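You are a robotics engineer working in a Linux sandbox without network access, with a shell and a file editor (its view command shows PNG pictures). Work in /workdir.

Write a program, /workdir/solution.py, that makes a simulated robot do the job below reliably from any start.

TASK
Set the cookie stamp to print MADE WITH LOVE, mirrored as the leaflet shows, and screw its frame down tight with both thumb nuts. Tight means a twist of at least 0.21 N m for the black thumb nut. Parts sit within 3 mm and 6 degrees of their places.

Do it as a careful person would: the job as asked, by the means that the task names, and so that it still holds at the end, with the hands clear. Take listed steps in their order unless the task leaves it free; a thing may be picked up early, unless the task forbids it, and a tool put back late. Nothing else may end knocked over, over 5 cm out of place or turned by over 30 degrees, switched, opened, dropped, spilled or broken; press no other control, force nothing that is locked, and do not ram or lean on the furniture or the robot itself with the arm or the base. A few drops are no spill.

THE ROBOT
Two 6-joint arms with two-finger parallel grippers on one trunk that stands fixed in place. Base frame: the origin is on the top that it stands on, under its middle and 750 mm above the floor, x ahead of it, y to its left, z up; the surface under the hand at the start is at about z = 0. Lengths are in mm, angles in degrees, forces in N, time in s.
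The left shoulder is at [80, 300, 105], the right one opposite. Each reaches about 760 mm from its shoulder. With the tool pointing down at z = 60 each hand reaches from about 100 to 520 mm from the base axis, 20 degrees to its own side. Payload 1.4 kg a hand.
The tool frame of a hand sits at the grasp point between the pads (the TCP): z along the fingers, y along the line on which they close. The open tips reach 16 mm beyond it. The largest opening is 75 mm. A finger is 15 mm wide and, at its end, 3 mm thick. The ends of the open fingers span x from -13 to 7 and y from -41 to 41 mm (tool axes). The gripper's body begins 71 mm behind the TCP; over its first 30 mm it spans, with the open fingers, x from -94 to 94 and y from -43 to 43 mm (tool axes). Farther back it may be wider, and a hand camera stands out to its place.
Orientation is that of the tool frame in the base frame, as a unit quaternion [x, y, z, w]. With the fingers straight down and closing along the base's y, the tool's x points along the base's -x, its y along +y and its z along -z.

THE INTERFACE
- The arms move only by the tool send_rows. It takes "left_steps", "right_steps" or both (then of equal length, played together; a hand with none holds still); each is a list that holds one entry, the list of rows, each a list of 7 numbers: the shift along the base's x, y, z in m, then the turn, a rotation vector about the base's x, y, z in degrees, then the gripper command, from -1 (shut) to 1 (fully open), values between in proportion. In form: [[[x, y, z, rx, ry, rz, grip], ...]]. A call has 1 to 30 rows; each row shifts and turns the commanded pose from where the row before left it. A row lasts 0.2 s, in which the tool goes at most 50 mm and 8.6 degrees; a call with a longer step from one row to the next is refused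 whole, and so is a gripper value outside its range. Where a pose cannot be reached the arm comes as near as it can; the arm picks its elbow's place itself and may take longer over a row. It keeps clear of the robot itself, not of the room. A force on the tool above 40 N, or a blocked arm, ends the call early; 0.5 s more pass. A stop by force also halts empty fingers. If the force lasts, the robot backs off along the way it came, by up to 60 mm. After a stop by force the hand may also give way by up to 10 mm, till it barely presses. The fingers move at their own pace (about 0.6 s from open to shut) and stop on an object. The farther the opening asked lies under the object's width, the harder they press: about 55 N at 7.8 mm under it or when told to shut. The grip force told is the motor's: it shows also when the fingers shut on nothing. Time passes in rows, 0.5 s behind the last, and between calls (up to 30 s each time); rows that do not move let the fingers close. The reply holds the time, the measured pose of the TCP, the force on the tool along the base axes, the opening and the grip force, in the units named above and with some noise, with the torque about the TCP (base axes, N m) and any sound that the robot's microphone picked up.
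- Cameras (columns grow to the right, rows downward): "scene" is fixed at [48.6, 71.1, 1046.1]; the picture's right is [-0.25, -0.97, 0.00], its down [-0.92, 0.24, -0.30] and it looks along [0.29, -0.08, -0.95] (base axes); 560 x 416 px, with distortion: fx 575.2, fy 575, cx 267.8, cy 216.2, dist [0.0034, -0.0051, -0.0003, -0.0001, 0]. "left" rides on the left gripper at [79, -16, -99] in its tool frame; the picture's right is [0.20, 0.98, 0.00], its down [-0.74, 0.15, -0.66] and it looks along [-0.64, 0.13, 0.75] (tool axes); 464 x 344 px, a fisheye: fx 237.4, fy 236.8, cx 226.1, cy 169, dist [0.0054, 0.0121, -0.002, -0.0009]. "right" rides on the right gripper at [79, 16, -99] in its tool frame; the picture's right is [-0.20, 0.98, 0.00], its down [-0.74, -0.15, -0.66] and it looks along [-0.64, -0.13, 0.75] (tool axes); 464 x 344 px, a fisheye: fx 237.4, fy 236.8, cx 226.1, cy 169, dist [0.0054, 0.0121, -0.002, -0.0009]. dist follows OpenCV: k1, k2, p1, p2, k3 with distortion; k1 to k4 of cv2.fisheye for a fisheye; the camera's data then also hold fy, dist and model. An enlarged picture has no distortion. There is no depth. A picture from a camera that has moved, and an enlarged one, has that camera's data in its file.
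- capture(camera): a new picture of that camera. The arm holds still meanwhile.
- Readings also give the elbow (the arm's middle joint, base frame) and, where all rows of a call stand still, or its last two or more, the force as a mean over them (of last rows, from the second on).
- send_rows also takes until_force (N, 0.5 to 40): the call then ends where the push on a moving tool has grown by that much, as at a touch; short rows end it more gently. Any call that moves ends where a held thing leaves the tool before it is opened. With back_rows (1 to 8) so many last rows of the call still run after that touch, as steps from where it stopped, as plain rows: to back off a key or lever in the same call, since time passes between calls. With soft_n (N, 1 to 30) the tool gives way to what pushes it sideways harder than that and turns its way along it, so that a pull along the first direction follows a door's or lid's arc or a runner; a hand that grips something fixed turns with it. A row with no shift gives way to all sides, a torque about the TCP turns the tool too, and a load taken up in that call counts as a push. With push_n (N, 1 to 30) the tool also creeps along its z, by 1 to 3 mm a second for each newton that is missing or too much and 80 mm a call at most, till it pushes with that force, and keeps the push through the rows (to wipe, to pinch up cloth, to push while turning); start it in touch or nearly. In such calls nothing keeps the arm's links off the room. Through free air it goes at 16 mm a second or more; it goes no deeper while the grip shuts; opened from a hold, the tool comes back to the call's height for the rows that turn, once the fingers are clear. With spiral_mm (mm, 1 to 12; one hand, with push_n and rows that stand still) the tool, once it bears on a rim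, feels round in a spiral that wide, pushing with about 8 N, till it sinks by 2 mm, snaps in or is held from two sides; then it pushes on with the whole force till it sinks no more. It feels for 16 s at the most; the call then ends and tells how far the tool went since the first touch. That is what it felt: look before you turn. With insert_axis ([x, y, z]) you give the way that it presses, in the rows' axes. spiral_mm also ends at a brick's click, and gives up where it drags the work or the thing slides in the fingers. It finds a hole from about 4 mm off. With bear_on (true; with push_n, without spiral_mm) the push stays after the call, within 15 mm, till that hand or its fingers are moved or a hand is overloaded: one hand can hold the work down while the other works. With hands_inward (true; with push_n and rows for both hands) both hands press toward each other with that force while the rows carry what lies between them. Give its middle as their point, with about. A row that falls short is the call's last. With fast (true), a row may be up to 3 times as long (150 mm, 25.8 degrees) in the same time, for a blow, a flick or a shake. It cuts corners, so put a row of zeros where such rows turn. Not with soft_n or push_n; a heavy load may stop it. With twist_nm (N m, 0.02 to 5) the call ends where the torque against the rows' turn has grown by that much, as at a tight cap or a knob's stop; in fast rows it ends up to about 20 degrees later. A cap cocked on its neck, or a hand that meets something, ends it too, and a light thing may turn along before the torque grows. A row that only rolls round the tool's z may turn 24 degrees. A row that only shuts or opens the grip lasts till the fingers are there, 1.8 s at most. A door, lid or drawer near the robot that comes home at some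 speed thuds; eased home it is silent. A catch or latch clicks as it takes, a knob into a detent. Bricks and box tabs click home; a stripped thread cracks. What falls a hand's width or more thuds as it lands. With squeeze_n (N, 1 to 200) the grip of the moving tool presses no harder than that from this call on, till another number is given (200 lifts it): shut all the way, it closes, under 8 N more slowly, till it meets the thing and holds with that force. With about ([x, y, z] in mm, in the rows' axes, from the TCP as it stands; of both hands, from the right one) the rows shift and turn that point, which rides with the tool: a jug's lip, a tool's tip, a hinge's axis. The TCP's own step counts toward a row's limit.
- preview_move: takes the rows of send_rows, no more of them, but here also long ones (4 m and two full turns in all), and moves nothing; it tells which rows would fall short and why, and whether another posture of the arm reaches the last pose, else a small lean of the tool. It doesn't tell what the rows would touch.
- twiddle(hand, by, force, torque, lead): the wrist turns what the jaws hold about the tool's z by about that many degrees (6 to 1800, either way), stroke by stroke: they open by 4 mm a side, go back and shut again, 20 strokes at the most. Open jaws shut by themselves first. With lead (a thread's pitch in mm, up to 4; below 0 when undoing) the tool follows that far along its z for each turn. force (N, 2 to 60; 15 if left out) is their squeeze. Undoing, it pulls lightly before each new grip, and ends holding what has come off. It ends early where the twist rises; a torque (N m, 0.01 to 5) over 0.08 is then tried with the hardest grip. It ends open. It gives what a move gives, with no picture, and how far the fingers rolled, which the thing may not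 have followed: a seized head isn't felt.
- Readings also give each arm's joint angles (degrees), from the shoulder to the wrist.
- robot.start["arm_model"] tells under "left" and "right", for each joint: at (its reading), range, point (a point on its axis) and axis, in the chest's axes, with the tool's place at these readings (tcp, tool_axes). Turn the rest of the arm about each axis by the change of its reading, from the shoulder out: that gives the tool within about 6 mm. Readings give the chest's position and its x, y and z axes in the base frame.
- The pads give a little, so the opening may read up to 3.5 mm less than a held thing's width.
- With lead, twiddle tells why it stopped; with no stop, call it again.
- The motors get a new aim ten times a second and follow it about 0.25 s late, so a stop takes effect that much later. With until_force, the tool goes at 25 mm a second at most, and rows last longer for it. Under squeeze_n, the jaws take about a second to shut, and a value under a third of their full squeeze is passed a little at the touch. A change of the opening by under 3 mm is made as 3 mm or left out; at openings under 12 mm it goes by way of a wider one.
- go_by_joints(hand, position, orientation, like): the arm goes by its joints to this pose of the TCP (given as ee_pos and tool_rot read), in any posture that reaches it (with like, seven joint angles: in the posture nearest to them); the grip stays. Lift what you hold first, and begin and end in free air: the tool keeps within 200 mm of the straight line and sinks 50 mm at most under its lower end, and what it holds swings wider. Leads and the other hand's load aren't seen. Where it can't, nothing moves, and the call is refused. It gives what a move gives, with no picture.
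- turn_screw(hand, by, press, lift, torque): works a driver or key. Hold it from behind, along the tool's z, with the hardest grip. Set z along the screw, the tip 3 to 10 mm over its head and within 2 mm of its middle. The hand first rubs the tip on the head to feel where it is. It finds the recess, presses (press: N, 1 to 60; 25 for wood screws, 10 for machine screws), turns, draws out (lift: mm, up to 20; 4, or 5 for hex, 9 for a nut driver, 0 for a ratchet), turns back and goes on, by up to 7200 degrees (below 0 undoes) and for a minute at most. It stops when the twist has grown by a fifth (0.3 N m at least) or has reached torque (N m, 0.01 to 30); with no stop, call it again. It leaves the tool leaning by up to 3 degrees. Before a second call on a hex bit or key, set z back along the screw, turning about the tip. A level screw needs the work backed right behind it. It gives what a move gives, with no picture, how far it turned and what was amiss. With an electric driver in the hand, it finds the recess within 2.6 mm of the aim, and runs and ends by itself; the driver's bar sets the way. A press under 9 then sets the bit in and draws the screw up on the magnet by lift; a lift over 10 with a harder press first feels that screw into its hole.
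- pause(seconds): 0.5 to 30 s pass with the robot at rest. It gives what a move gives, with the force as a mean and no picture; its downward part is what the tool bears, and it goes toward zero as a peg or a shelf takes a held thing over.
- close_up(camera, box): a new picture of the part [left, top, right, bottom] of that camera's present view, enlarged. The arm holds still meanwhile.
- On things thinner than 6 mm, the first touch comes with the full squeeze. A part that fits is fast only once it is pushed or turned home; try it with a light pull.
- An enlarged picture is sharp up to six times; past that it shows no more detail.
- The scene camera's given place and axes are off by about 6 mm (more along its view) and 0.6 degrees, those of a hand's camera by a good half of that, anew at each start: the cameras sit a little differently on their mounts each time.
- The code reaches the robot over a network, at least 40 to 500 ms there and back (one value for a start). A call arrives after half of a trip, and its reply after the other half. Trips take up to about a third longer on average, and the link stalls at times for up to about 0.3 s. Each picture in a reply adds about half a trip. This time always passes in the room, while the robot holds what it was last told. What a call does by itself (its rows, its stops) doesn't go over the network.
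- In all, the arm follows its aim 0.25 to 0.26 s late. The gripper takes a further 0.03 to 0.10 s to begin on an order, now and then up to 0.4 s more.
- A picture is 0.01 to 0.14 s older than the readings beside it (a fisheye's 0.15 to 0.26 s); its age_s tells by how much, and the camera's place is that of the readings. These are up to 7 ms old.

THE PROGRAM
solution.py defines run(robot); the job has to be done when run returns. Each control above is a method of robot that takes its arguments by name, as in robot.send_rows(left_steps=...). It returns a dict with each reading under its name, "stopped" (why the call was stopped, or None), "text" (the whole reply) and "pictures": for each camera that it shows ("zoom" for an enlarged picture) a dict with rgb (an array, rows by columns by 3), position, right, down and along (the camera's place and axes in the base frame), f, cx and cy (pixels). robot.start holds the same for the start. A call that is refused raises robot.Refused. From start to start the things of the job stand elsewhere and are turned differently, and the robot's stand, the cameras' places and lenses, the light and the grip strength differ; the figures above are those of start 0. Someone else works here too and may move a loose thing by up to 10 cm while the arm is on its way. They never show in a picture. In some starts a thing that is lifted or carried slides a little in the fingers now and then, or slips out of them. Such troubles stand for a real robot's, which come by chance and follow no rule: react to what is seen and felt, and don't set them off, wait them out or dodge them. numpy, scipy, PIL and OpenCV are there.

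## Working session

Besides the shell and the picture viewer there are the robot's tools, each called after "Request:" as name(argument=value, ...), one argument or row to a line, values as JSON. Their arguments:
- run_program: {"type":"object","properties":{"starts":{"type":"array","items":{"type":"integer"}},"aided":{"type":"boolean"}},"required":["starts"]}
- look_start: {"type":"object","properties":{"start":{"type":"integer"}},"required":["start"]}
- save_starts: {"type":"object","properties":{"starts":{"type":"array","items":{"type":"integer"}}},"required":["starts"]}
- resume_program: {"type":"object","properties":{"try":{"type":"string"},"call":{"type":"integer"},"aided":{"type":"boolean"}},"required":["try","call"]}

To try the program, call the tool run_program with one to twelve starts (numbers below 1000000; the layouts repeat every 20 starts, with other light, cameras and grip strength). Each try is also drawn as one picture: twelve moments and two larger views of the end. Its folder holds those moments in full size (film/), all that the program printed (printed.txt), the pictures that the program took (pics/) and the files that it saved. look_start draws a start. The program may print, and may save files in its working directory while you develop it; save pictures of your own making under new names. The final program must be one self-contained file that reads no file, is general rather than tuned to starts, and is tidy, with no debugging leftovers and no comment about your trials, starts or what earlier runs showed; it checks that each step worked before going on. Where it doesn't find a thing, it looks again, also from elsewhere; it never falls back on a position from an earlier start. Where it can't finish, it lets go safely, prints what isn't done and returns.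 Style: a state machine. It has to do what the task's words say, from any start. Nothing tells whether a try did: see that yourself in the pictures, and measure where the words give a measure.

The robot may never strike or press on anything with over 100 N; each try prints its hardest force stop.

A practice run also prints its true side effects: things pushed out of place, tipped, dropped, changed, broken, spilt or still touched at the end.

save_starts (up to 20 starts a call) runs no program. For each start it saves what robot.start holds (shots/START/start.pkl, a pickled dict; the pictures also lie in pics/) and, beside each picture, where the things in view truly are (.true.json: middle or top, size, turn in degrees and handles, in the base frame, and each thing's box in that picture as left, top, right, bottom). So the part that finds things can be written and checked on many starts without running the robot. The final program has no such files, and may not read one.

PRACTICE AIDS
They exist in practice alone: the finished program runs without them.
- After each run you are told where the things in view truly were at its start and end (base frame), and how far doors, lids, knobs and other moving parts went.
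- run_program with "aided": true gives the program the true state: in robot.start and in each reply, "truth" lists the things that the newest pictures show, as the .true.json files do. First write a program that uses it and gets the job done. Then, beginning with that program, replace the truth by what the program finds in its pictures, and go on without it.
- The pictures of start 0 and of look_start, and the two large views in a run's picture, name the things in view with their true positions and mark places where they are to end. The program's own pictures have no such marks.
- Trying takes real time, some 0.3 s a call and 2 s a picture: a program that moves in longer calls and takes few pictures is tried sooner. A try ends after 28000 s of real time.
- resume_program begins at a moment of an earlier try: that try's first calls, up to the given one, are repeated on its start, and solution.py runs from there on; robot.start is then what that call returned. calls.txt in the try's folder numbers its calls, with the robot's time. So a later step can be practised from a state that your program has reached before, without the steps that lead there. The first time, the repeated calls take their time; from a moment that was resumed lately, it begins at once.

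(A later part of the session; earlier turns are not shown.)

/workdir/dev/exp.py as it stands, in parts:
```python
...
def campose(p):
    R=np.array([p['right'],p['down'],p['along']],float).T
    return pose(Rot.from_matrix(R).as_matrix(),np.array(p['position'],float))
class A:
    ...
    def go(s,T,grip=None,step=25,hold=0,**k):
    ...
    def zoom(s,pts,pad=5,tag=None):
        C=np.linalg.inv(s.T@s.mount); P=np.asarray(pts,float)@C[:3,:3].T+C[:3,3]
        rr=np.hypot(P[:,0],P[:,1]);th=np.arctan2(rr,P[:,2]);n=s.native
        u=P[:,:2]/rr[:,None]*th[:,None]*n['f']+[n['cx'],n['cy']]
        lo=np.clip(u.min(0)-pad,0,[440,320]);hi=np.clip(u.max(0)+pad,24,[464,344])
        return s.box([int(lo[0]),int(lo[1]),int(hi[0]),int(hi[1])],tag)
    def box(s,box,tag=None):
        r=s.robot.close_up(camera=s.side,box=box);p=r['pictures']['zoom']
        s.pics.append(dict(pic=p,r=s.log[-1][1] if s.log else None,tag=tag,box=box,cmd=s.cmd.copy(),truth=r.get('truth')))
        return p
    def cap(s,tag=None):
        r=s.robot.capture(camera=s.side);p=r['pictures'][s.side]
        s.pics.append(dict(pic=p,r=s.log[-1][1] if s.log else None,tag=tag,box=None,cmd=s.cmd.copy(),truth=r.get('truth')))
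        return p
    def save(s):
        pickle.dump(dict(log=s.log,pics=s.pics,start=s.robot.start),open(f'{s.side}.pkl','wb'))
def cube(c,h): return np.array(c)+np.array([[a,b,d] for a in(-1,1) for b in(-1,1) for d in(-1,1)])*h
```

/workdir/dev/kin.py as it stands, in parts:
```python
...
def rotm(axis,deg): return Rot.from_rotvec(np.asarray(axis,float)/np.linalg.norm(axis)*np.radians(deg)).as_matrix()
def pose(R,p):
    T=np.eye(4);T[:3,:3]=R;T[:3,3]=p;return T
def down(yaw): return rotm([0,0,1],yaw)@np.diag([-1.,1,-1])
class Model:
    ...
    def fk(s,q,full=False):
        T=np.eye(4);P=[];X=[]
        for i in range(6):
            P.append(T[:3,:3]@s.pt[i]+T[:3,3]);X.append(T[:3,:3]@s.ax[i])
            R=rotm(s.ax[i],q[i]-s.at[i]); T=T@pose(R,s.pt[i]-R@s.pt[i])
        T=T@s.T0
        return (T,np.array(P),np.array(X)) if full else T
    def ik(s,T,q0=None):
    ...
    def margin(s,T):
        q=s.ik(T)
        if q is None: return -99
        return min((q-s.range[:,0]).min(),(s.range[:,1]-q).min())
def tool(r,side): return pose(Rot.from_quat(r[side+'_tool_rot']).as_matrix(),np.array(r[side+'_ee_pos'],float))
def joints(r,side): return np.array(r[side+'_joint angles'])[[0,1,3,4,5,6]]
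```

```bash
cd /workdir && cat runs/004_start*/printed.txt | head; cat > dev/mont.py <<'EOF'
import numpy as np, cv2
def mont(ims,fn,cols=4,size=None,labels=None):
    ims=[np.ascontiguousarray(i if i.ndim==3 else np.dstack([i]*3)).astype(np.uint8) for i in ims]
    if size: ims=[cv2.resize(i,(size,int(i.shape[0]*size/i.shape[1])),interpolation=cv2.INTER_AREA if i.shape[1]>size else cv2.INTER_CUBIC) for i in ims]
    h=max(i.shape[0] for i in ims);w=max(i.shape[1] for i in ims)
    W=np.zeros((h*((len(ims)+cols-1)//cols),w*cols,3),np.uint8)
    for k,i in enumerate(ims):
        i=i.copy()
        cv2.putText(i,str(labels[k] if labels else k),(3,14),0,.5,(0,255,0),1)
        W[k//cols*h:k//cols*h+i.shape[0],k%cols*w:k%cols*w+i.shape[1]]=i
    cv2.imwrite('/workdir/view/'+fn,W[:,:,::-1])
EOF
python3 - <<'EOF'
import sys,pickle; sys.path.insert(0,'/workdir/dev')
from mont import *
d=pickle.load(open('/workdir/runs/004_start0/right.pkl','rb'))
mont([p['pic']['rgb'] for p in d['pics'][1:13]],'a.png',4,400)
print([(p['pic']['f'],p['box']) for p in d['pics']])
from exp import *
import matplotlib
EOF
python3 - <<'EOF'
import sys,pickle; sys.path.insert(0,'/workdir/dev')
from exp import *
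for run in ['004_start0','004_start5','004_start9']:
  for side in ['right','left']:
    d=pickle.load(open(f'/workdir/runs/{run}/{side}.pkl','rb'))
    M=Model(d['start'],side)
    E=[];Q=[];FE=[]
    for cmd,r in d['log']:
        qm=joints(r,side);qc=M.ik(cmd,qm);E.append(qc-qm);Q.append(qm);FE.append(M.fk(qm)[:3,3]-r[side+'_ee_pos'])
    E=np.array(E);Q=np.array(Q)
    n=len(E)-1-30-50
    print(run,side,'fk err',np.abs(FE).max(0))
    print(' up  ',E[n+5:n+10].mean(0),E[n+42:n+50].mean(0),E[n+42:n+50].std(0));print(' down',E[n+22:n+30].mean(0),E[n+22:n+30].std(0))
    if run=='004_start0' and side=='right':
        for i in range(n+8,n+32,1): print(E[i],Q[i])
EOF
```

```text
[(237.4, None), (460.1, [97, 0, 277, 154]), (237.4, None), (529.6, [134, 34, 310, 200]), (474.1, [147, 8, 331, 184]), (469.0, [128, 0, 311, 164]), (451.6, [156, 0, 343, 147]), (237.4, None), (400.7, [86, 0, 289, 177]), (517.1, [188, 28, 358, 186]), (503.7, [169, 0, 338, 152]), (398.0, [128, 0, 339, 147]), (237.4, None), (584.5, [170, 0, 319, 126]), (515.6, [110, 0, 274, 156]), (433.6, [120, 0, 316, 170]), (448.8, [161, 0, 348, 108]), (237.4, None), (499.6, [183, 16, 353, 187])]
004_start0 right fk err [0.62 0.51 0.56]
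 up   [0.4  0.94 0.78 0.61 0.68 0.55] [0.43 1.07 0.57 0.76 0.72 0.74] [0.11 0.11 0.19 0.13 0.08 0.15]
 down [-0.31 -1.35 -0.92 -0.83 -0.65 -0.7 ] [0.06 0.12 0.17 0.1  0.07 0.11]
[0.35 0.87 0.77 0.62 0.65 0.66] [39.2 17.8 97.5 69.2 91.6  1.6]
[0.5  0.92 0.82 0.67 0.8  0.71] [39.3 18.  97.7 69.4 91.7  1.8]
[0.25 0.67 0.47 0.42 0.55 0.46] [39.3 18.  97.8 69.4 91.7  1.8]
[0.1  0.42 0.22 0.17 0.4  0.21] [39.2 18.  97.8 69.4 91.6  1.8]
[-0.05  0.17 -0.03  0.02  0.15 -0.04] [39.1 18.  97.8 69.3 91.6  1.8]
[-0.2  -0.08 -0.28 -0.23 -0.   -0.29] [39.  18.  97.8 69.3 91.5  1.8]
[-0.35 -0.33 -0.53 -0.48 -0.25 -0.54] [38.9 18.  97.8 69.3 91.5  1.8]
[-0.3  -0.58 -0.78 -0.63 -0.4  -0.69] [38.6 18.  97.8 69.2 91.4  1.7]
[-0.45 -0.73 -0.93 -0.68 -0.65 -0.74] [38.5 17.9 97.7 69.  91.4  1.5]
[-0.3  -0.98 -1.08 -0.83 -0.7  -0.89] [38.1 17.9 97.6 68.9 91.2  1.4]
[-0.35 -1.23 -1.13 -0.68 -0.65 -0.74] [37.9 17.9 97.4 68.5 90.9  1. ]
[-0.3  -1.38 -0.88 -0.83 -0.8  -0.79] [37.6 17.8 96.9 68.4 90.8  0.8]
[-0.15 -1.43 -0.83 -0.98 -0.55 -0.64] [37.2 17.6 96.6 68.3 90.3  0.4]
[-0.4  -1.18 -0.98 -0.73 -0.7  -0.69] [37.2 17.1 96.5 67.8 90.2  0.2]
[-0.25 -1.23 -1.03 -0.68 -0.65 -0.84] [36.8 16.9 96.3 67.5 89.9  0.1]
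[-0.4  -1.38 -0.88 -0.83 -0.8  -0.89] [36.7 16.8 95.9 67.4 89.8 -0.1]
[-0.25 -1.43 -1.13 -0.78 -0.65 -0.64] [36.3 16.6 95.9 67.1 89.4 -0.6]
[-0.3  -1.38 -1.08 -0.83 -0.6  -0.69] [36.1 16.3 95.6 66.9 89.1 -0.8]
[-0.25 -1.43 -0.93 -0.88 -0.55 -0.54] [35.8 16.1 95.2 66.7 88.8 -1.2]
[-0.3  -1.08 -0.98 -0.73 -0.6  -0.69] [35.6 15.5 95.  66.3 88.6 -1.3]
[-0.35 -1.33 -0.63 -0.88 -0.65 -0.64] [35.4 15.5 94.4 66.2 88.4 -1.6]
[-0.4  -1.48 -0.68 -1.03 -0.7  -0.69] [35.2 15.4 94.2 66.1 88.2 -1.8]
[-0.15 -1.23 -0.43 -0.68 -0.45 -0.34] [35.2 15.4 94.2 66.  88.2 -1.9]
[ 0.1  -0.98 -0.18 -0.43 -0.2  -0.09] [35.2 15.4 94.2 66.  88.2 -1.9]
004_start0 left fk err [0.61 0.63 0.57]
 up   [0.25 0.96 0.68 0.69 0.64 0.59] [0.2  0.97 0.66 0.6  0.65 0.51] [0.09 0.13 0.13 0.13 0.11 0.12]
 down [-0.5  -1.3  -1.33 -0.45 -0.75 -0.6 ] [0.06 0.16 0.1  0.1  0.06 0.11]
004_start5 right fk err [0.62 0.67 0.57]
 up   [0.19 1.12 0.44 0.66 0.8  0.47] [0.34 1.19 0.37 0.68 0.75 0.68] [0.08 0.1  0.13 0.07 0.11 0.17]
 down [-0.41 -1.22 -1.36 -0.4  -0.56 -0.67] [0.1  0.17 0.14 0.11 0.08 0.09]
004_start5 left fk err [0.61 0.67 0.6 ]
 up   [0.42 0.95 0.53 0.99 0.76 0.7 ] [0.42 1.   0.68 0.74 0.8  0.72] [0.1  0.15 0.15 0.18 0.11 0.08]
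 down [-0.38 -1.4  -0.96 -0.73 -0.72 -0.63] [0.1  0.11 0.15 0.13 0.07 0.16]
004_start9 right fk err [0.56 0.81 0.54]
 up   [0.34 1.09 0.6  0.82 0.56 0.53] [0.48 0.9  0.86 0.69 0.56 0.64] [0.06 0.14 0.18 0.15 0.06 0.14]
 down [-0.4  -1.31 -0.84 -0.81 -0.65 -0.66] [0.06 0.09 0.17 0.11 0.08 0.12]
004_start9 left fk err [0.46 0.74 0.57]
 up   [0.34 0.82 0.85 0.78 0.8  0.74] [0.26 1.03 0.68 0.74 0.65 0.56] [0.06 0.11 0.13 0.11 0.11 0.12]
 down [-0.39 -1.38 -0.96 -0.73 -0.77 -0.52] [0.09 0.09 0.13 0.07 0.11 0.08]Traceback (most recent call last):
  File "<stdin>", line 7, in <module>
ModuleNotFoundError: No module named 'matplotlib'
```

View /workdir/view/a.png

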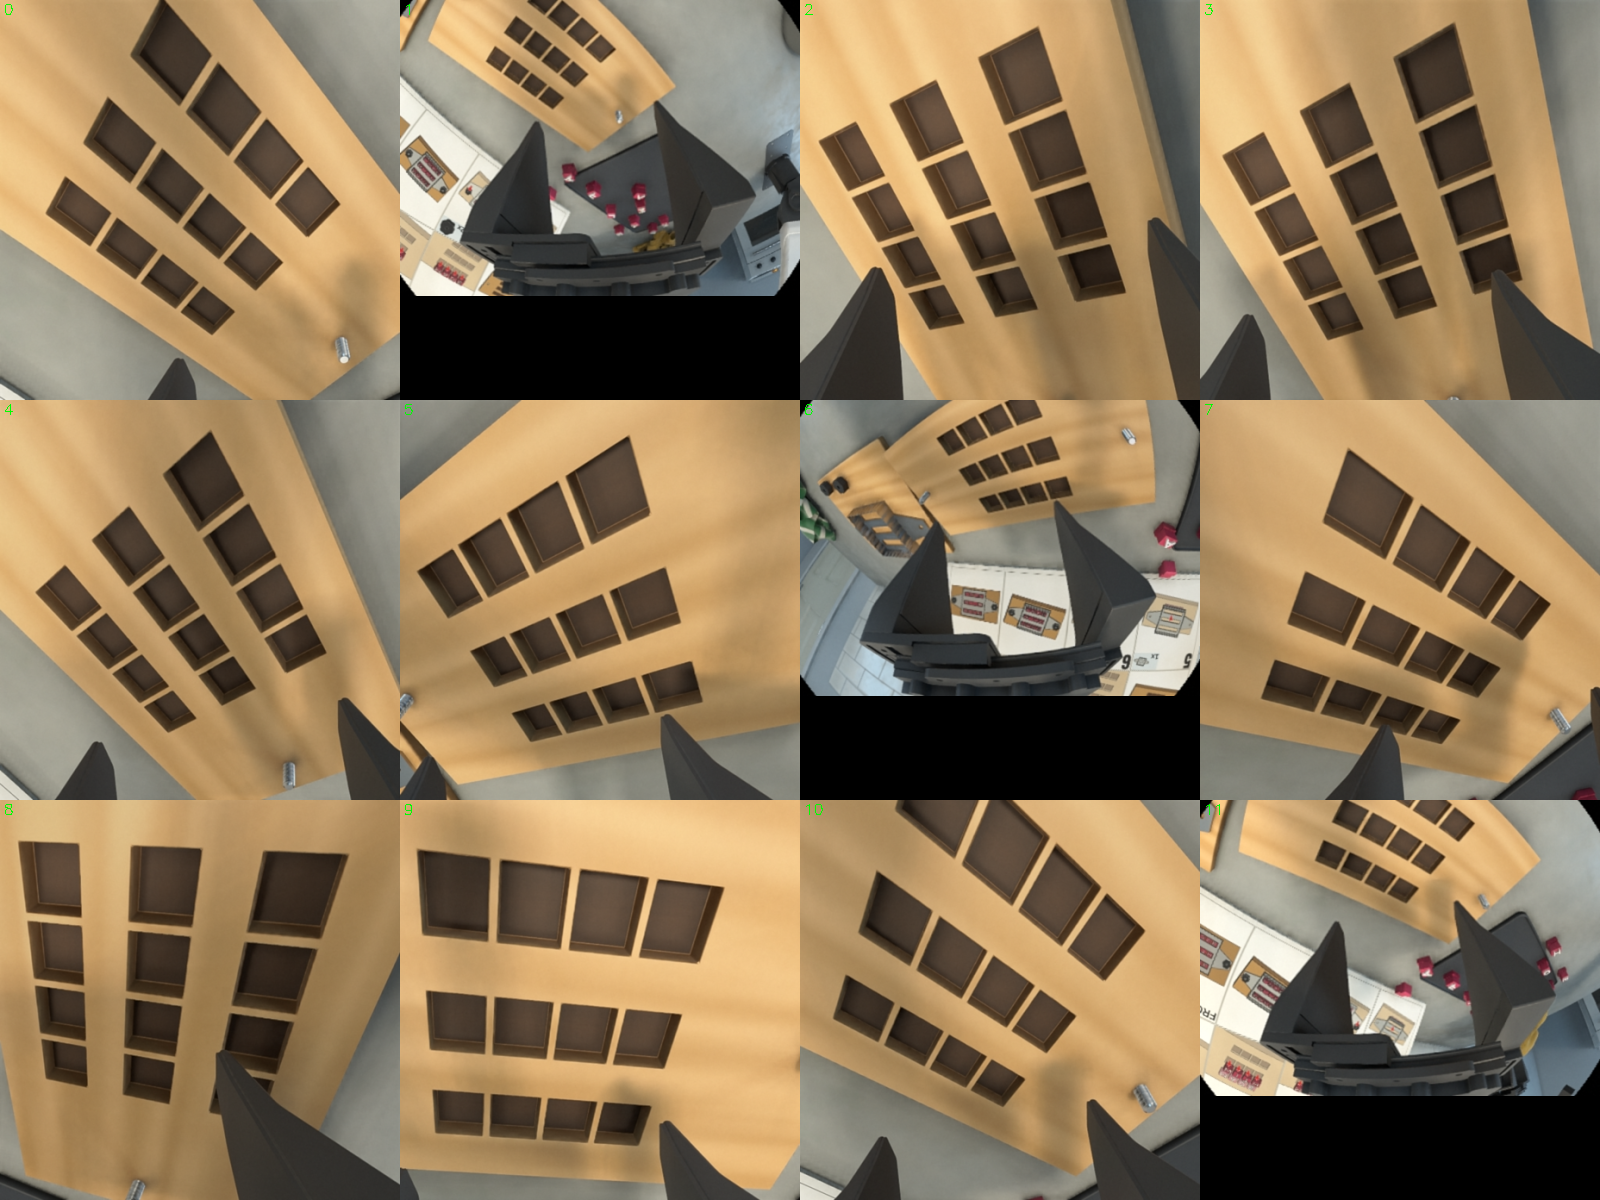

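```bash
cd /workdir && stat -c '%y %n' runs/004_start*/solution.py runs/004_start*/right.pkl runs/004_start*/left.pkl runs/004_start*/film.png
cat > dev/blockgeo.py <<'EOF'
import sys,pickle,json,cv2; sys.path.insert(0,'/workdir/dev')
from exp import *
from mont import *
from scipy.ndimage import map_coordinates
from scipy.optimize import least_squares
def K(p): return np.array([[p['f'],0,p['cx']],[0,p['f'],p['cy']],[0,0,1.]])
def quads(p):
    im=p['rgb'].astype(np.float32); R=im[...,0]
    bg=cv2.morphologyEx(R,cv2.MORPH_CLOSE,np.ones((101,101)))
    m=(R<0.62*bg).astype(np.uint8)
    cs,_=cv2.findContours(m,cv2.RETR_EXTERNAL,cv2.CHAIN_APPROX_NONE)
    out=[]
    for c in cs:
        a=cv2.contourArea(c)
        if a<200 or a>12000: continue
        if c.min()<2 or c[:,0,0].max()>R.shape[1]-3 or c[:,0,1].max()>R.shape[0]-3: continue
        q=cv2.approxPolyDP(c,0.04*cv2.arcLength(c,True),True)[:,0].astype(float)
        if len(q)!=4 or abs(cv2.contourArea(q.astype(np.float32))/a-1)>.15: continue
        if cv2.contourArea(q.astype(np.float32),True)<0: q=q[::-1]
        L=[]
        for i in range(4):
            a,b=q[i],q[(i+1)%4];t=(b-a)/np.linalg.norm(b-a);n=np.array([t[1],-t[0]])
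            P=a+np.linspace(.2,.8,12)[:,None]*(b-a);s=np.arange(-4,4.01,.25)
            S=P[:,None]+s[None,:,None]*n
            v=map_coordinates(R,[S[...,1],S[...,0]],order=3);g=np.gradient(v,axis=1)
            g=np.maximum(g-.5*g.max(1,keepdims=True),0)
            e=P+((g*s).sum(1)/g.sum(1))[:,None]*n
            vx,vy,x,y=cv2.fitLine(e.astype(np.float32),cv2.DIST_HUBER,0,.01,.01)[:,0];L.append([vy,-vx,vx*y-vy*x])
        c=np.array([np.cross(L[i-1],L[i]) for i in range(4)]);out.append(c[:,:2]/c[:,2:])
    return out
def back(p,C,uv,z):
    d=np.c_[(uv-[p['cx'],p['cy']])/p['f'],np.ones(len(uv))]@C[:3,:3].T
    return C[:3,3]+d*((z-C[2,3])/d[:,2])[:,None]
if __name__=='__main__':
    p=json.load(open('/workdir/runs/002_start0/pics/006_zoom.json'));p['rgb']=cv2.imread('/workdir/runs/002_start0/pics/006_zoom.png')[...,::-1]
    Q=quads(p);print(len(Q))
    outer=np.array([[38,201.5],[400.5,35],[510.5,233],[140,407]])
    C=campose(p)
    O=back(p,C,outer,26);print(O,[np.linalg.norm(O[i]-O[i-1]) for i in range(4)])
    H=cv2.getPerspectiveTransform(outer.astype(np.float32),np.float32([[-110,62.5],[110,62.5],[110,-62.5],[-110,-62.5]]))
    for q in Q:
        w=cv2.perspectiveTransform(q[None],H)[0];print(w.mean(0),np.ptp(w,axis=0))
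    print(cv2.perspectiveTransform(np.array([[[118,291.],[426,146.]]]),H))
EOF
python3 dev/blockgeo.py
```

```text
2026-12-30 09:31:10.793018664 +0000 runs/004_start0/solution.py
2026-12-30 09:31:09.548881098 +0000 runs/004_start5/solution.py
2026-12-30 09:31:10.732400878 +0000 runs/004_start9/solution.py
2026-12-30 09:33:41.939702658 +0000 runs/004_start0/right.pkl
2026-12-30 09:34:02.239703400 +0000 runs/004_start5/right.pkl
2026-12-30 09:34:14.743703857 +0000 runs/004_start9/right.pkl
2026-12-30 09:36:29.827708794 +0000 runs/004_start0/left.pkl
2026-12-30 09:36:50.571709552 +0000 runs/004_start5/left.pkl
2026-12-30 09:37:24.139710779 +0000 runs/004_start9/left.pkl
1970-01-01 00:00:00.000000000 +0000 runs/004_start0/film.png
1970-01-01 00:00:00.000000000 +0000 runs/004_start5/film.png
1970-01-01 00:00:00.000000000 +0000 runs/004_start9/film.png
12
[[ 341.28    1.42   26.  ]
 [ 384.08 -215.85   26.  ]
 [ 261.31 -238.55   26.  ]
 [ 220.22  -22.29   26.  ]] [np.float64(123.36035013441268), np.float64(221.4447173850582), np.float64(124.85465600820584), np.float64(220.13475638006776)]
[-31.84 -33.77] [19.3  19.25]
[-10.16 -33.82] [19.27 19.39]
[ 11.44 -33.83] [19.19 19.37]
[ 33.02 -33.82] [19.14 19.36]
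[-31.84   0.67] [19.23 19.29]
[-10.22   0.63] [19.19 19.28]
[11.34  0.62] [19.2  19.25]
[32.89  0.58] [19.14 19.26]
[-31.84  34.98] [19.2  19.12]
[-10.24  34.97] [19.14 19.37]
[11.29 34.93] [19.12 19.28]
[32.78 34.86] [19.06 19.26]
[[[-92.89  -0.93]
  [ 92.5    0.04]]]
```

```bash
cd /workdir && cat > dev/blockpnp.py <<'EOF'
from blockgeo import *
PX,PY,W=21.6,34.4,19.2
cen=np.array([[(i-1.5)*PX,(j-1)*PY] for j in range(3) for i in range(4)])
cor=np.array([[-1,-1],[-1,1],[1,1],[1,-1]])*W/2
def solve(p,B,ztop=26):
    Q=quads(p);C=campose(p)
    if len(Q)<7: return None
    L=[((np.linalg.inv(B)@np.c_[back(p,C,q,ztop),np.ones(4)].T).T)[:,:2] for q in Q]
    c=np.array([l.mean(0) for l in L]);best=None
    for k in range(12):
      for a in range(0,len(c),3):
        sh=cen[k]-c[a]
        if np.linalg.norm(sh)>32: continue
        D=np.linalg.norm((c+sh)[:,None]-cen,axis=2);idx=D.argmin(1)
        if len(set(idx))<len(idx): continue
        obj=[];img=[]
        for l,q,i in zip(L,Q,idx):
            for u,v in zip(l-l.mean(0),q): obj.append([*(cen[i]+np.sign(u)*W/2),0]);img.append(v)
        obj=np.array(obj);img=np.array(img)
        ok,rv,tv=cv2.solvePnP(obj,img,K(p),None,flags=cv2.SOLVEPNP_IPPE)
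        rv,tv=cv2.solvePnPRefineLM(obj,img,K(p),None,rv,tv)
        e=cv2.projectPoints(obj,rv,tv,K(p),None)[0][:,0]-img;e=np.sqrt((e**2).mean())
        if best is None or e+np.linalg.norm(sh)*.002<best[0]: best=(e+np.linalg.norm(sh)*.002,e,pose(cv2.Rodrigues(rv)[0],tv[:,0]),obj,img)
    return best
if __name__=='__main__':
  ALL={}
  for run in ['004_start0','004_start5','004_start9']:
    for side in ['right','left']:
        d=pickle.load(open(f'/workdir/runs/{run}/{side}.pkl','rb'))
        t=d['start']['truth'][0];B=pose(rotm([0,0,1],t['yaw']),[*t['centre'][:2],26])
        print(run,side);rec=[]
        for e in d['pics']:
            if e['tag']!='block': continue
            b=solve(e['pic'],B)
            if b is None or b[1]>.6: print('fail',b and b[1]);continue
            Ct=B@np.linalg.inv(b[2]);Cr=campose(e['pic']);Tr=tool(e['r'],side)
            D=Ct@np.linalg.inv(Cr);Tt=D@Tr
            print(round(b[1],2),len(b[3])//4,'dTCP',Tt[:3,3]-Tr[:3,3],'drot',np.degrees(Rot.from_matrix(D[:3,:3]).as_rotvec()),'q',joints(e['r'],side))
            rec.append(dict(Ct=Ct,Cr=Cr,Tr=Tr,q=joints(e['r'],side),cmd=e['cmd'],obj=b[3],img=b[4],K=K(e['pic']),CB=b[2],pic=e['pic']))
        ALL[run,side]=(d['start'],B,rec)
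  pickle.dump(ALL,open('/workdir/data/pnp.pkl','wb'))
EOF
cd dev && python3 blockpnp.py | head -48
```

```text
004_start0 right
0.24 11 dTCP [ 0.03 12.79 -6.17] drot [ 2.6  -1.78 -0.41] q [ 46.7  20.6  83.6  76.9  89.4 -20.2]
0.23 12 dTCP [-2.86 13.71 -7.77] drot [ 2.43 -0.92 -0.51] q [ 55.8  11.1 108.4  60.  109.7 -31.9]
0.27 11 dTCP [-2.08 13.6  -7.72] drot [ 2.53 -1.33 -0.6 ] q [ 50.1  19.2  94.1  69.3 102.3 -36.9]
0.22 12 dTCP [-1.04 14.72 -3.02] drot [ 2.4  -1.33 -0.51] q [ 47.    8.2 101.3  63.9  94.8 -31.1]
0.23 12 dTCP [ 4.77  2.25 -5.44] drot [ 3.22 -1.73 -0.3 ] q [ 40.3  27.7  79.3  84.3 109.4  47.4]
0.22 11 dTCP [ 2.6  12.31 -2.64] drot [ 1.65 -2.17 -0.12] q [ 31.5  13.9 100.5  61.6  69.  -25.4]
0.27 10 dTCP [-4.9  14.85 -2.09] drot [ 2.05 -1.   -0.19] q [ 50.4  -1.3 119.6  44.5 101.6 -62.1]
0.34 12 dTCP [ 4.56  7.41 -4.18] drot [ 2.04 -2.43  0.13] q [32.8 19.  90.8 68.5 90.5  5.7]
0.3 10 dTCP [ 3.95 10.22 -3.43] drot [ 2.2  -1.85 -0.34] q [ 39.1  21.2  88.1  66.3  89.6 -15.1]
0.26 12 dTCP [ 3.26  5.87 -3.23] drot [ 2.93 -1.26  0.  ] q [ 47.4  15.6  87.9  75.4 112.3  28.6]
0.32 11 dTCP [-8.92 15.48 -6.69] drot [ 2.23 -1.06 -0.58] q [ 56.3   5.6 108.4  66.1  95.1 -67.4]
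0.29 12 dTCP [ 4.12  8.95 -5.41] drot [ 2.34 -2.04 -0.36] q [40.  22.8 87.9 69.3 90.6 -5. ]
0.29 9 dTCP [ 0.12 13.79 -1.36] drot [ 1.92 -1.28 -0.18] q [ 43.   14.   90.   64.9  88.1 -42.1]
0.31 10 dTCP [-0.16 -3.89 -8.92] drot [ 1.86 -2.73 -0.14] q [14.3 19.5 98.7 79.1 72.6 70.5]
004_start0 left
0.25 12 dTCP [-8.32 -4.08 -2.54] drot [-1.81 -0.39 -0.56] q [52.8 38.6 59.7 74.2 87.5 81.7]
0.21 12 dTCP [-6.85 -3.52 -3.2 ] drot [-2.06  0.19 -0.55] q [ 58.1  39.5  53.   74.9 102.2  91.7]
0.26 12 dTCP [-8.1  -2.47 -4.35] drot [-1.43 -0.16 -0.75] q [55.9 53.3 33.1 77.1 89.3 34.8]
0.24 11 dTCP [-3.78 -2.08 -3.64] drot [-1.07  0.64 -0.7 ] q [ 64.9  31.1  67.4  59.5  83.3 -63.8]
0.25 12 dTCP [-1.55 -2.52 -5.9 ] drot [-1.11  1.27 -0.2 ] q [ 66.4  48.5  36.   82.7  94.4 -71. ]
0.24 12 dTCP [-0.81 -1.58 -5.66] drot [-1.36  0.88  0.1 ] q [ 66.1  46.7  47.6  80.8  88.4 -78.8]
0.2 12 dTCP [-4.9  -1.38 -4.68] drot [-1.1   0.17 -0.27] q [ 60.5  49.7  33.7  80.6  81.5 -13.8]
0.27 11 dTCP [-2.7  -0.4  -7.35] drot [-0.98  0.98 -0.2 ] q [ 69.6  49.7  45.2  70.6 105.2 -47.9]
0.23 12 dTCP [-3.33 -1.15 -5.14] drot [-0.93  0.95 -0.36] q [ 70.9  29.7  71.8  59.7  97.8 -66.9]
0.31 12 dTCP [-4.42 -0.18 -4.87] drot [-1.22  0.55 -0.43] q [ 60.8  38.8  58.6  62.7  93.5 -13.5]
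0.25 12 dTCP [-8.67 -3.26 -1.52] drot [-1.82 -0.72 -0.68] q [50.  48.1 39.1 82.6 80.5 73.1]
0.24 11 dTCP [-6.75 -1.17 -4.84] drot [-1.23  0.14 -0.52] q [58.6 46.3 49.6 69.6 87.4 13.5]
0.24 11 dTCP [-1.8 -2.  -4.3] drot [-1.28  0.78 -0.11] q [ 65.9  34.1  61.   74.2  83.1 -80.6]
0.23 12 dTCP [-1.46 -0.47 -5.29] drot [-1.12  0.76 -0.01] q [ 67.4  36.6  66.6  65.3  88.2 -75.6]
004_start5 right
0.18 11 dTCP [  6.48 -12.57   8.37] drot [-3.12 -1.26  1.4 ] q [ 61.1  29.5  81.8  68.6 109.6 -35.8]
0.24 11 dTCP [  7.91 -11.44   8.68] drot [-2.76 -1.24  1.54] q [ 56.5  42.6  59.3  82.5 101.9 -39.8]
0.19 12 dTCP [  4.38 -15.73   4.9 ] drot [-3.09 -1.18  1.28] q [ 54.7  26.2  77.   70.   95.9 -33. ]
0.18 10 dTCP [  0.41 -16.21  -0.88] drot [-3.1  -1.12  1.5 ] q [ 42.6  27.9  80.   63.2  70.5 -23. ]
0.18 10 dTCP [  8.86 -13.36   5.46] drot [-3.68 -1.34  0.92] q [ 57.8  18.6  96.5  48.6 103.6 -64.6]
0.23 10 dTCP [ -5.06 -10.85   4.35] drot [-2.5  -0.76  2.06] q [43.2 40.4 59.5 78.4 90.7  6.8]
0.31 12 dTCP [  0.59 -15.68   3.92] drot [-3.01 -1.17  1.29] q [ 48.5  43.5  52.9  77.9  90.3 -15.2]
0.26 12 dTCP [ 13.45 -10.29   6.21] drot [-3.16 -1.71  1.4 ] q [ 61.3  22.8  84.2  71.2  95.1 -71.7]
0.3 11 dTCP [ -0.09 -14.8    4.6 ] drot [-2.53 -1.05  1.6 ] q [48.5 45.8 50.4 82.4 90.5 -6.1]
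0.21 12 dTCP [  5.63 -16.35   2.67] drot [-3.54 -1.26  1.16] q [ 52.   33.3  61.5  72.6  89.8 -42.7]
0.35 11 dTCP [-2.95  4.18  6.02] drot [-1.94  0.37  2.27] q [27.6 32.8 76.7 81.1 69.3 75.2]
0.28 12 dTCP [12.01 -8.6   8.29] drot [-3.27 -1.7   1.41] q [ 62.9  25.1  81.   73.9 103.9 -69.9]
0.21 12 dTCP [ -3.32 -15.24   2.11] drot [-2.74 -1.01  1.57] q [48.2 33.8 59.3 78.8 88.9  4.1]
fail None
004_start5 left
0.37 12 dTCP [-0.95 -8.05 -3.59] drot [-0.39 -0.7  -0.22] q [ 47.7  42.2  54.9  78.   76.8 -55.2]
0.39 12 dTCP [ 2.35 -4.96 -2.73] drot [ 0.25 -0.44  0.12] q [51.8 32.4 72.9 58.7 97.5 -8.4]
```

```bash
cd /workdir/dev && cat > errfit.py <<'EOF'
from blockgeo import *
ALL=pickle.load(open('/workdir/data/pnp.pkl','rb'))
def se3(v): return pose(Rot.from_rotvec(np.radians(v[3:6])).as_matrix(),v[:3])
def qfine(M,T,q):
    return M.ik(T,q)
for key,(st,B,rec) in ALL.items():
    side=key[1];M=Model(st,side)
    if len(rec)<8: continue
    mounts=[np.linalg.inv(r['Tr'])@r['Cr'] for r in rec];mount=mounts[0]
    for r in rec:
        r['qf']=M.ik(r['Cr']@np.linalg.inv(mount),r['q']); r['qc']=M.ik(r['cmd'],r['q'])
    def res(x,prior=True):
        out=[]
        for r in rec:
            C=M.fk(r['qf']+x[:6])@mount@se3(x[6:12])
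            Ct=se3([*x[12:15],0,0,0])@B@se3([0,0,0,0,0,x[15]])@np.linalg.inv(r['CB'])
            D=np.linalg.inv(C)@Ct
            out+=[*(D@[0,0,150,1]-[0,0,150,1])[:3],*(3*np.degrees(Rot.from_matrix(D[:3,:3]).as_rotvec()))]
        if prior: out+=[*(x[:6]*.2),*(x[6:9]*.1),*(x[9:12]*1),*(x[12:14]*1),x[14]*.3,x[15]]
        return np.array(out)
    s=least_squares(res,np.zeros(16));R=res(s.x,False).reshape(-1,6)
    print(key,len(rec),'dq',s.x[:6],'mount',s.x[6:12],'blk',s.x[12:],'\n   rms',R.std(0)/[1,1,1,3,3,3],'max',np.abs(R).max(0)/[1,1,1,3,3,3])
    print('   given mount',mount[:3,3],np.array([m[:3,3] for m in mounts]).std(0),mount[:3,2])
EOF
python3 errfit.py
```

```text
('004_start0', 'right') 14 dq [ 0.91 -2.05  2.08 -3.07 -0.52 -0.09] mount [-0.53  6.46  6.41  0.31  0.16  0.17] blk [2.45 1.56 5.23 1.27] 
   rms [0.91 1.03 0.55 0.24 0.24 0.25] max [1.38 1.64 1.11 0.44 0.48 0.5 ]
   given mount [ 80.17  16.65 -99.23] [0.44 0.56 0.19] [-0.64 -0.13  0.75]
('004_start0', 'left') 14 dq [ 0.3  -0.81  1.17 -1.32 -1.09 -0.6 ] mount [ 1.39 -3.9  -0.7  -0.04 -0.26 -0.23] blk [ 0.82 -1.21  3.58 -0.81] 
   rms [0.58 0.98 0.78 0.22 0.3  0.25] max [1.3  1.79 1.6  0.59 0.63 0.44]
   given mount [ 78.91 -16.62 -99.35] [0.32 0.3  0.14] [-0.64  0.13  0.75]
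('004_start5', 'right') 13 dq [ 0.02  0.59 -0.68  1.31  2.35 -1.68] mount [ -1.3   -3.61 -11.43   0.44  -0.03  -0.1 ] blk [-1.84 -1.95  1.64  0.04] 
   rms [0.96 0.78 1.24 0.33 0.25 0.19] max [1.41 1.32 2.93 0.56 0.5  0.43]
   given mount [ 77.69  16.56 -96.83] [0.51 0.59 0.2 ] [-0.64 -0.13  0.75]
('004_start5', 'left') 14 dq [ 0.81  0.21  0.73 -1.3   0.77 -0.62] mount [ 1.03  1.58  2.94  0.03 -0.17 -0.15] blk [ 0.45 -0.27 -2.35 -1.18] 
   rms [0.69 0.85 0.76 0.28 0.2  0.31] max [1.27 1.49 1.28 0.61 0.57 0.42]
   given mount [ 78.83 -16.38 -99.11] [0.25 0.26 0.17] [-0.64  0.14  0.75]
('004_start9', 'right') 13 dq [ 1.33 -0.77  1.51 -2.64  1.26 -0.25] mount [-1.42  2.04 -1.08 -0.13  0.23  0.23] blk [1.35 0.92 2.41 1.8 ] 
   rms [0.7  0.74 0.61 0.27 0.29 0.13] max [1.42 1.24 1.2  0.59 0.8  0.33]
   given mount [ 77.73  16.7  -99.22] [0.46 0.63 0.21] [-0.64 -0.13  0.75]
('004_start9', 'left') 14 dq [ 1.06 -0.25  0.91 -1.51  2.15 -0.55] mount [-1.05  1.22  3.87  0.12 -0.2  -0.12] blk [ 0.23 -0.18 -0.47 -0.68] 
   rms [0.77 0.78 0.7  0.29 0.23 0.2 ] max [1.51 1.77 1.3  0.62 0.43 0.35]
   given mount [ 78.94 -16.27 -99.66] [0.17 0.16 0.12] [-0.64  0.13  0.75]
```

```bash
cd /workdir/dev && cat > errfit2.py <<'EOF'
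from blockgeo import *
ALL=pickle.load(open('/workdir/data/pnp.pkl','rb'))
def se3(v): return pose(Rot.from_rotvec(np.radians(v[3:6])).as_matrix(),v[:3])
# focal check and block geometry
for key,(st,B,rec) in ALL.items():
    def res(x):
        out=[]
        for k,r in enumerate(rec):
            o=r['obj'];c=np.c_[(np.floor(o[:,0]/21.6)+.5),np.round(o[:,1]/34.4)];s=np.sign(o[:,:2]-c*[21.6,34.4])
            P=np.c_[c*[21.6,x[1]]+s*x[2:4]/2,np.zeros(len(o))];T=r['CB']@se3(x[6+6*k:12+6*k]);P=P@T[:3,:3].T+T[:3,3]
            Kk=r['K'];out.append((P[:,:2]/P[:,2:]*Kk[0,0]*x[0]+Kk[:2,2]+x[4:6]*Kk[0,0]/237.-r['img']).ravel())
        return np.concatenate(out)
    s=least_squares(res,np.r_[1,34.4,19.2,19.2,0,0,np.zeros(6*len(rec))]);print(key,np.round(s.x[0],4),s.x[1:6],s.fun.std())
keys=list(ALL);DB=np.array([.36,1.17,.83,.72,.69,.63])
data=[]
for key in keys:
    st,B,rec=ALL[key];side=key[1];M=Model(st,side)
    mount=np.linalg.inv(tool(st,side))@campose(st['pictures'][side])
    for r in rec:
        r['qf']=M.ik(r['Cr']@np.linalg.inv(mount),r['q']); r['qc']=M.ik(r['cmd'],r['q'])
        F,P,X=M.fk(r['qf'],True)
        ms=[(P[1]+P[2])/2,(P[2]+P[3])/2,P[3],P[4],F[:3,3]-F[:3,2]*90];mm=[1.4,1.0,.45,.4,.7];first=[1,2,3,4,5]
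        r['tau']=np.array([sum(m*9.81*np.cross(c-P[j],[0,0,-1])@X[j]/1000 for c,m,f in zip(ms,mm,first) if f>=j) for j in range(6)])
        r['s']=np.clip((r['qc']-r['qf'])/DB*2,-1,1)
    data.append((M,mount,B,rec))
for useb,usef in [(0,0),(1,0),(0,1),(1,1)]:
    def res(X,prior=True):
        out=[]
        for k,(M,mount,B,rec) in enumerate(data):
            x=X[12+16*k:28+16*k]
            for r in rec:
                C=M.fk(r['qf']+x[:6]+useb*X[:6]*r['s']+usef*X[6:12]*r['tau'])@mount@se3(x[6:12])
                Ct=se3([*x[12:15],0,0,0])@B@se3([0,0,0,0,0,x[15]])@np.linalg.inv(r['CB'])
                D=np.linalg.inv(C)@Ct
                out+=[*(D@[0,0,150,1]-[0,0,150,1])[:3],*(3*np.degrees(Rot.from_matrix(D[:3,:3]).as_rotvec()))]
            if prior: out+=[*(x[:6]*.2),*(x[6:9]*.1),*(x[9:12]*1),*(x[12:14]*1),x[14]*.3,x[15]]
        if prior: out+=[*(X[:12]*.1)]
        return np.array(out)
    s=least_squares(res,np.zeros(12+16*6),max_nfev=6);R=res(s.x,False).reshape(-1,6)
    print(useb,usef,'back',s.x[:6],'flex',s.x[6:12],'rms',R.std(0)/[1,1,1,3,3,3])
print(s.x[12:].reshape(6,16))
EOF
time python3 errfit2.py
```

```text
('004_start0', 'right') 0.9976 [34.13 19.12 19.1  -0.12 -0.46] 0.15754012132288475
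('004_start0', 'left') 1.0017 [34.17 19.05 19.04 -0.16  0.78] 0.1673614255127022
('004_start5', 'right') 0.9985 [34.11 19.17 19.13 -0.21 -0.24] 0.14466892484278188
('004_start5', 'left') 0.9976 [34.18 19.02 18.97  0.07 -0.26] 0.21718523571322101
('004_start9', 'right') 0.9951 [34.14 19.08 19.06 -0.23 -0.76] 0.1810969529709235
('004_start9', 'left') 0.9965 [34.13 19.13 19.12  0.2  -0.98] 0.18681255658431362
0 0 back [0. 0. 0. 0. 0. 0.] flex [0. 0. 0. 0. 0. 0.] rms [0.78 0.86 0.8  0.27 0.25 0.23]
1 0 back [-0.14  0.02 -0.03 -0.07 -0.16 -0.11] flex [ 0. -0.  0.  0.  0.  0.] rms [0.57 0.77 0.73 0.26 0.22 0.17]
0 1 back [0. 0. 0. 0. 0. 0.] flex [ 0.    0.04 -0.08  0.81  0.82  1.54] rms [0.78 0.82 0.76 0.28 0.25 0.19]
1 1 back [-0.13  0.01 -0.03 -0.06 -0.15 -0.12] flex [-0.    0.02 -0.12  0.57  0.32 -0.2 ] rms [0.57 0.76 0.72 0.27 0.21 0.17]
[[  0.98  -2.32   2.67  -3.02  -0.55  -0.02  -0.82   6.14   6.7    0.4    0.07   0.11   2.17   1.37   5.14   1.16]
 [  0.28  -1.06   1.51  -1.25  -1.13  -0.71   1.28  -3.85  -0.05  -0.02  -0.24  -0.2    0.89  -1.32   4.17  -0.87]
 [  0.07   0.28  -0.11   1.23   2.33  -1.53  -1.61  -4.33 -11.33   0.71  -0.04  -0.09  -2.02  -2.1    1.06  -0.16]
 [  0.8    0.03   0.93  -1.03   0.7   -0.58   1.02   1.8    3.17   0.02  -0.15  -0.14   0.57  -0.4   -0.89  -1.17]
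 [  1.39  -1.04   1.99  -2.54   1.25  -0.14  -1.57   2.19  -0.8    0.03   0.17   0.19   1.31   0.92   2.9    1.6 ]
 [  1.04  -0.42   1.    -1.15   2.14  -0.48  -1.08   1.54   3.76   0.1   -0.19  -0.12   0.24  -0.22   1.46  -0.61]]
real	0m41.387s
user	0m45.102s
sys	0m0.120s
```

```bash
cd /workdir/dev && sed -i 's/PX,PY,W=21.6,34.4,19.2/PX,PY,W=21.5,34.0,19.0/' blockpnp.py && python3 blockpnp.py >/dev/null && sed -i 's/21\.6/21.5/g; s/34\.4/34.0/g; s/for useb,usef in .*/for useb,usef in [(0,0),(1,1)]:/' errfit2.py && python3 errfit2.py
```

```text
('004_start0', 'right') 0.9976 [33.97 19.03 19.01 -0.12 -0.46] 0.15754012131847434
('004_start0', 'left') 1.0017 [34.01 18.96 18.95 -0.16  0.78] 0.1673614255120002
('004_start5', 'right') 0.9985 [33.95 19.08 19.04 -0.21 -0.24] 0.14466892484626054
('004_start5', 'left') 0.9976 [34.02 18.93 18.88  0.07 -0.26] 0.21718523571518536
('004_start9', 'right') 0.9951 [33.98 18.99 18.97 -0.23 -0.76] 0.18109695297089312
('004_start9', 'left') 0.9965 [33.97 19.04 19.03  0.2  -0.98] 0.1868125565846263
0 0 back [0. 0. 0. 0. 0. 0.] flex [0. 0. 0. 0. 0. 0.] rms [0.75 0.84 0.73 0.15 0.19 0.19]
1 1 back [-0.12  0.03 -0.03 -0.04 -0.14 -0.11] flex [ 0.    0.02 -0.11  0.58  0.43 -0.08] rms [0.52 0.74 0.64 0.14 0.12 0.11]
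[[  0.81  -1.89   2.48  -2.95  -0.78  -0.09  -0.89   5.28   7.19   0.14   0.08   0.11   1.92   1.2    3.91   1.07]
 [  0.13  -1.28   1.53  -1.38  -1.41  -0.45   0.61  -3.41   0.86   0.12   0.02   0.03   1.01  -1.6    6.32  -0.52]
 [  0.01   0.73  -0.25   1.3    2.22  -1.62  -1.81  -5.21 -10.47   0.47   0.02  -0.04  -2.46  -2.56  -1.16  -0.15]
 [  0.62  -0.44   1.02  -1.2    0.4   -0.52   0.34   1.52   4.38   0.15   0.05   0.05   0.9   -0.84   1.72  -0.92]
 [  1.48  -1.55   2.1   -2.64   1.41  -0.06  -1.32   2.55   0.62   0.32   0.09   0.12   1.44   1.06   5.33   1.6 ]
 [  1.15  -0.11   0.87  -1.1    2.33  -0.61  -1.01   1.03   4.42  -0.03  -0.26  -0.17   0.03   0.18   0.12  -0.86]]
```

```bash
cd /workdir
cat > solution.py <<'EOF'
import sys
sys.path.insert(0,'/workdir/dev')
from exp import *
def view(a,c,yaws,z,ahead,h,tag,tilt=0):
    base=np.array([60,-300 if a.side=='right' else 300])
    az=np.degrees(np.arctan2(*(c[:2]-base)[::-1]))
    for y in yaws:
        Rz=rotm([0,0,1],az+y)
        T=pose(Rz@rotm([0,1,0],-tilt)@down(0),np.array([c[0],c[1],z])+Rz@[ahead,0,0])
        if a.M.margin(T)<1: print('skip',tag,y);continue
        U=a.cmd.copy();U[2,3]=max(U[2,3],90);a.go(U)
        if y==yaws[0]:
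            a.go(pose(down(az),[*(base+300*np.array([np.cos(np.radians(az)),np.sin(np.radians(az))])),100]))
        U=T.copy();U[2,3]=max(z,90);a.go(U)
        a.go(T,hold=3)
        a.zoom(cube(c,h),2,tag)
def run(robot):
    tr=robot.start['truth']
    a=A(robot,'left')
    for g in [1,0,-.3,-.5,-1]:
        a.go(a.cmd,grip=g,hold=5);a.cap(('fing',g));a.box([130,100,330,260],('fing',g));a.box([190,110,270,190],('fing',g))
    a.grip=1
    tiles=[t for t in tr if 'tile' in t['name']]
    for t in tiles:
        c=np.array(t['centre'])
        if t['tilt']: view(a,c,[-110,-55,0,55,110],62,0,20,t['name'])
    t=min(tiles,key=lambda t:np.hypot(t['centre'][0]-340,t['centre'][1]-230))
    view(a,np.array(t['centre']),[-110,-55,0,55,110],62,-20,20,t['name'])
    a.save()
    a=A(robot,'right')
    for g in [1,0,-.3,-.5,-1]:
        a.go(a.cmd,grip=g,hold=5);a.cap(('fing',g));a.box([130,100,330,260],('fing',g));a.box([190,110,270,190],('fing',g))
    a.grip=1
    for t in tr:
        c=np.array(t['centre'])
        if 'frame' in t['name']: view(a,c,[-100,-50,0,50,100],95,30,np.array([70,70,10]),t['name'])
        if 'nut' in t['name']: view(a,c,[-100,0,100],62,-10,22,t['name'])
        if 'block' in t['name']:
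            for sg in (1,-1): view(a,c+rotm([0,0,1],t['yaw'])@[92.5*sg,0,12],[-70,70],80,0,22,'stud')
    a.save()
EOF
```

```text
(no output)
```

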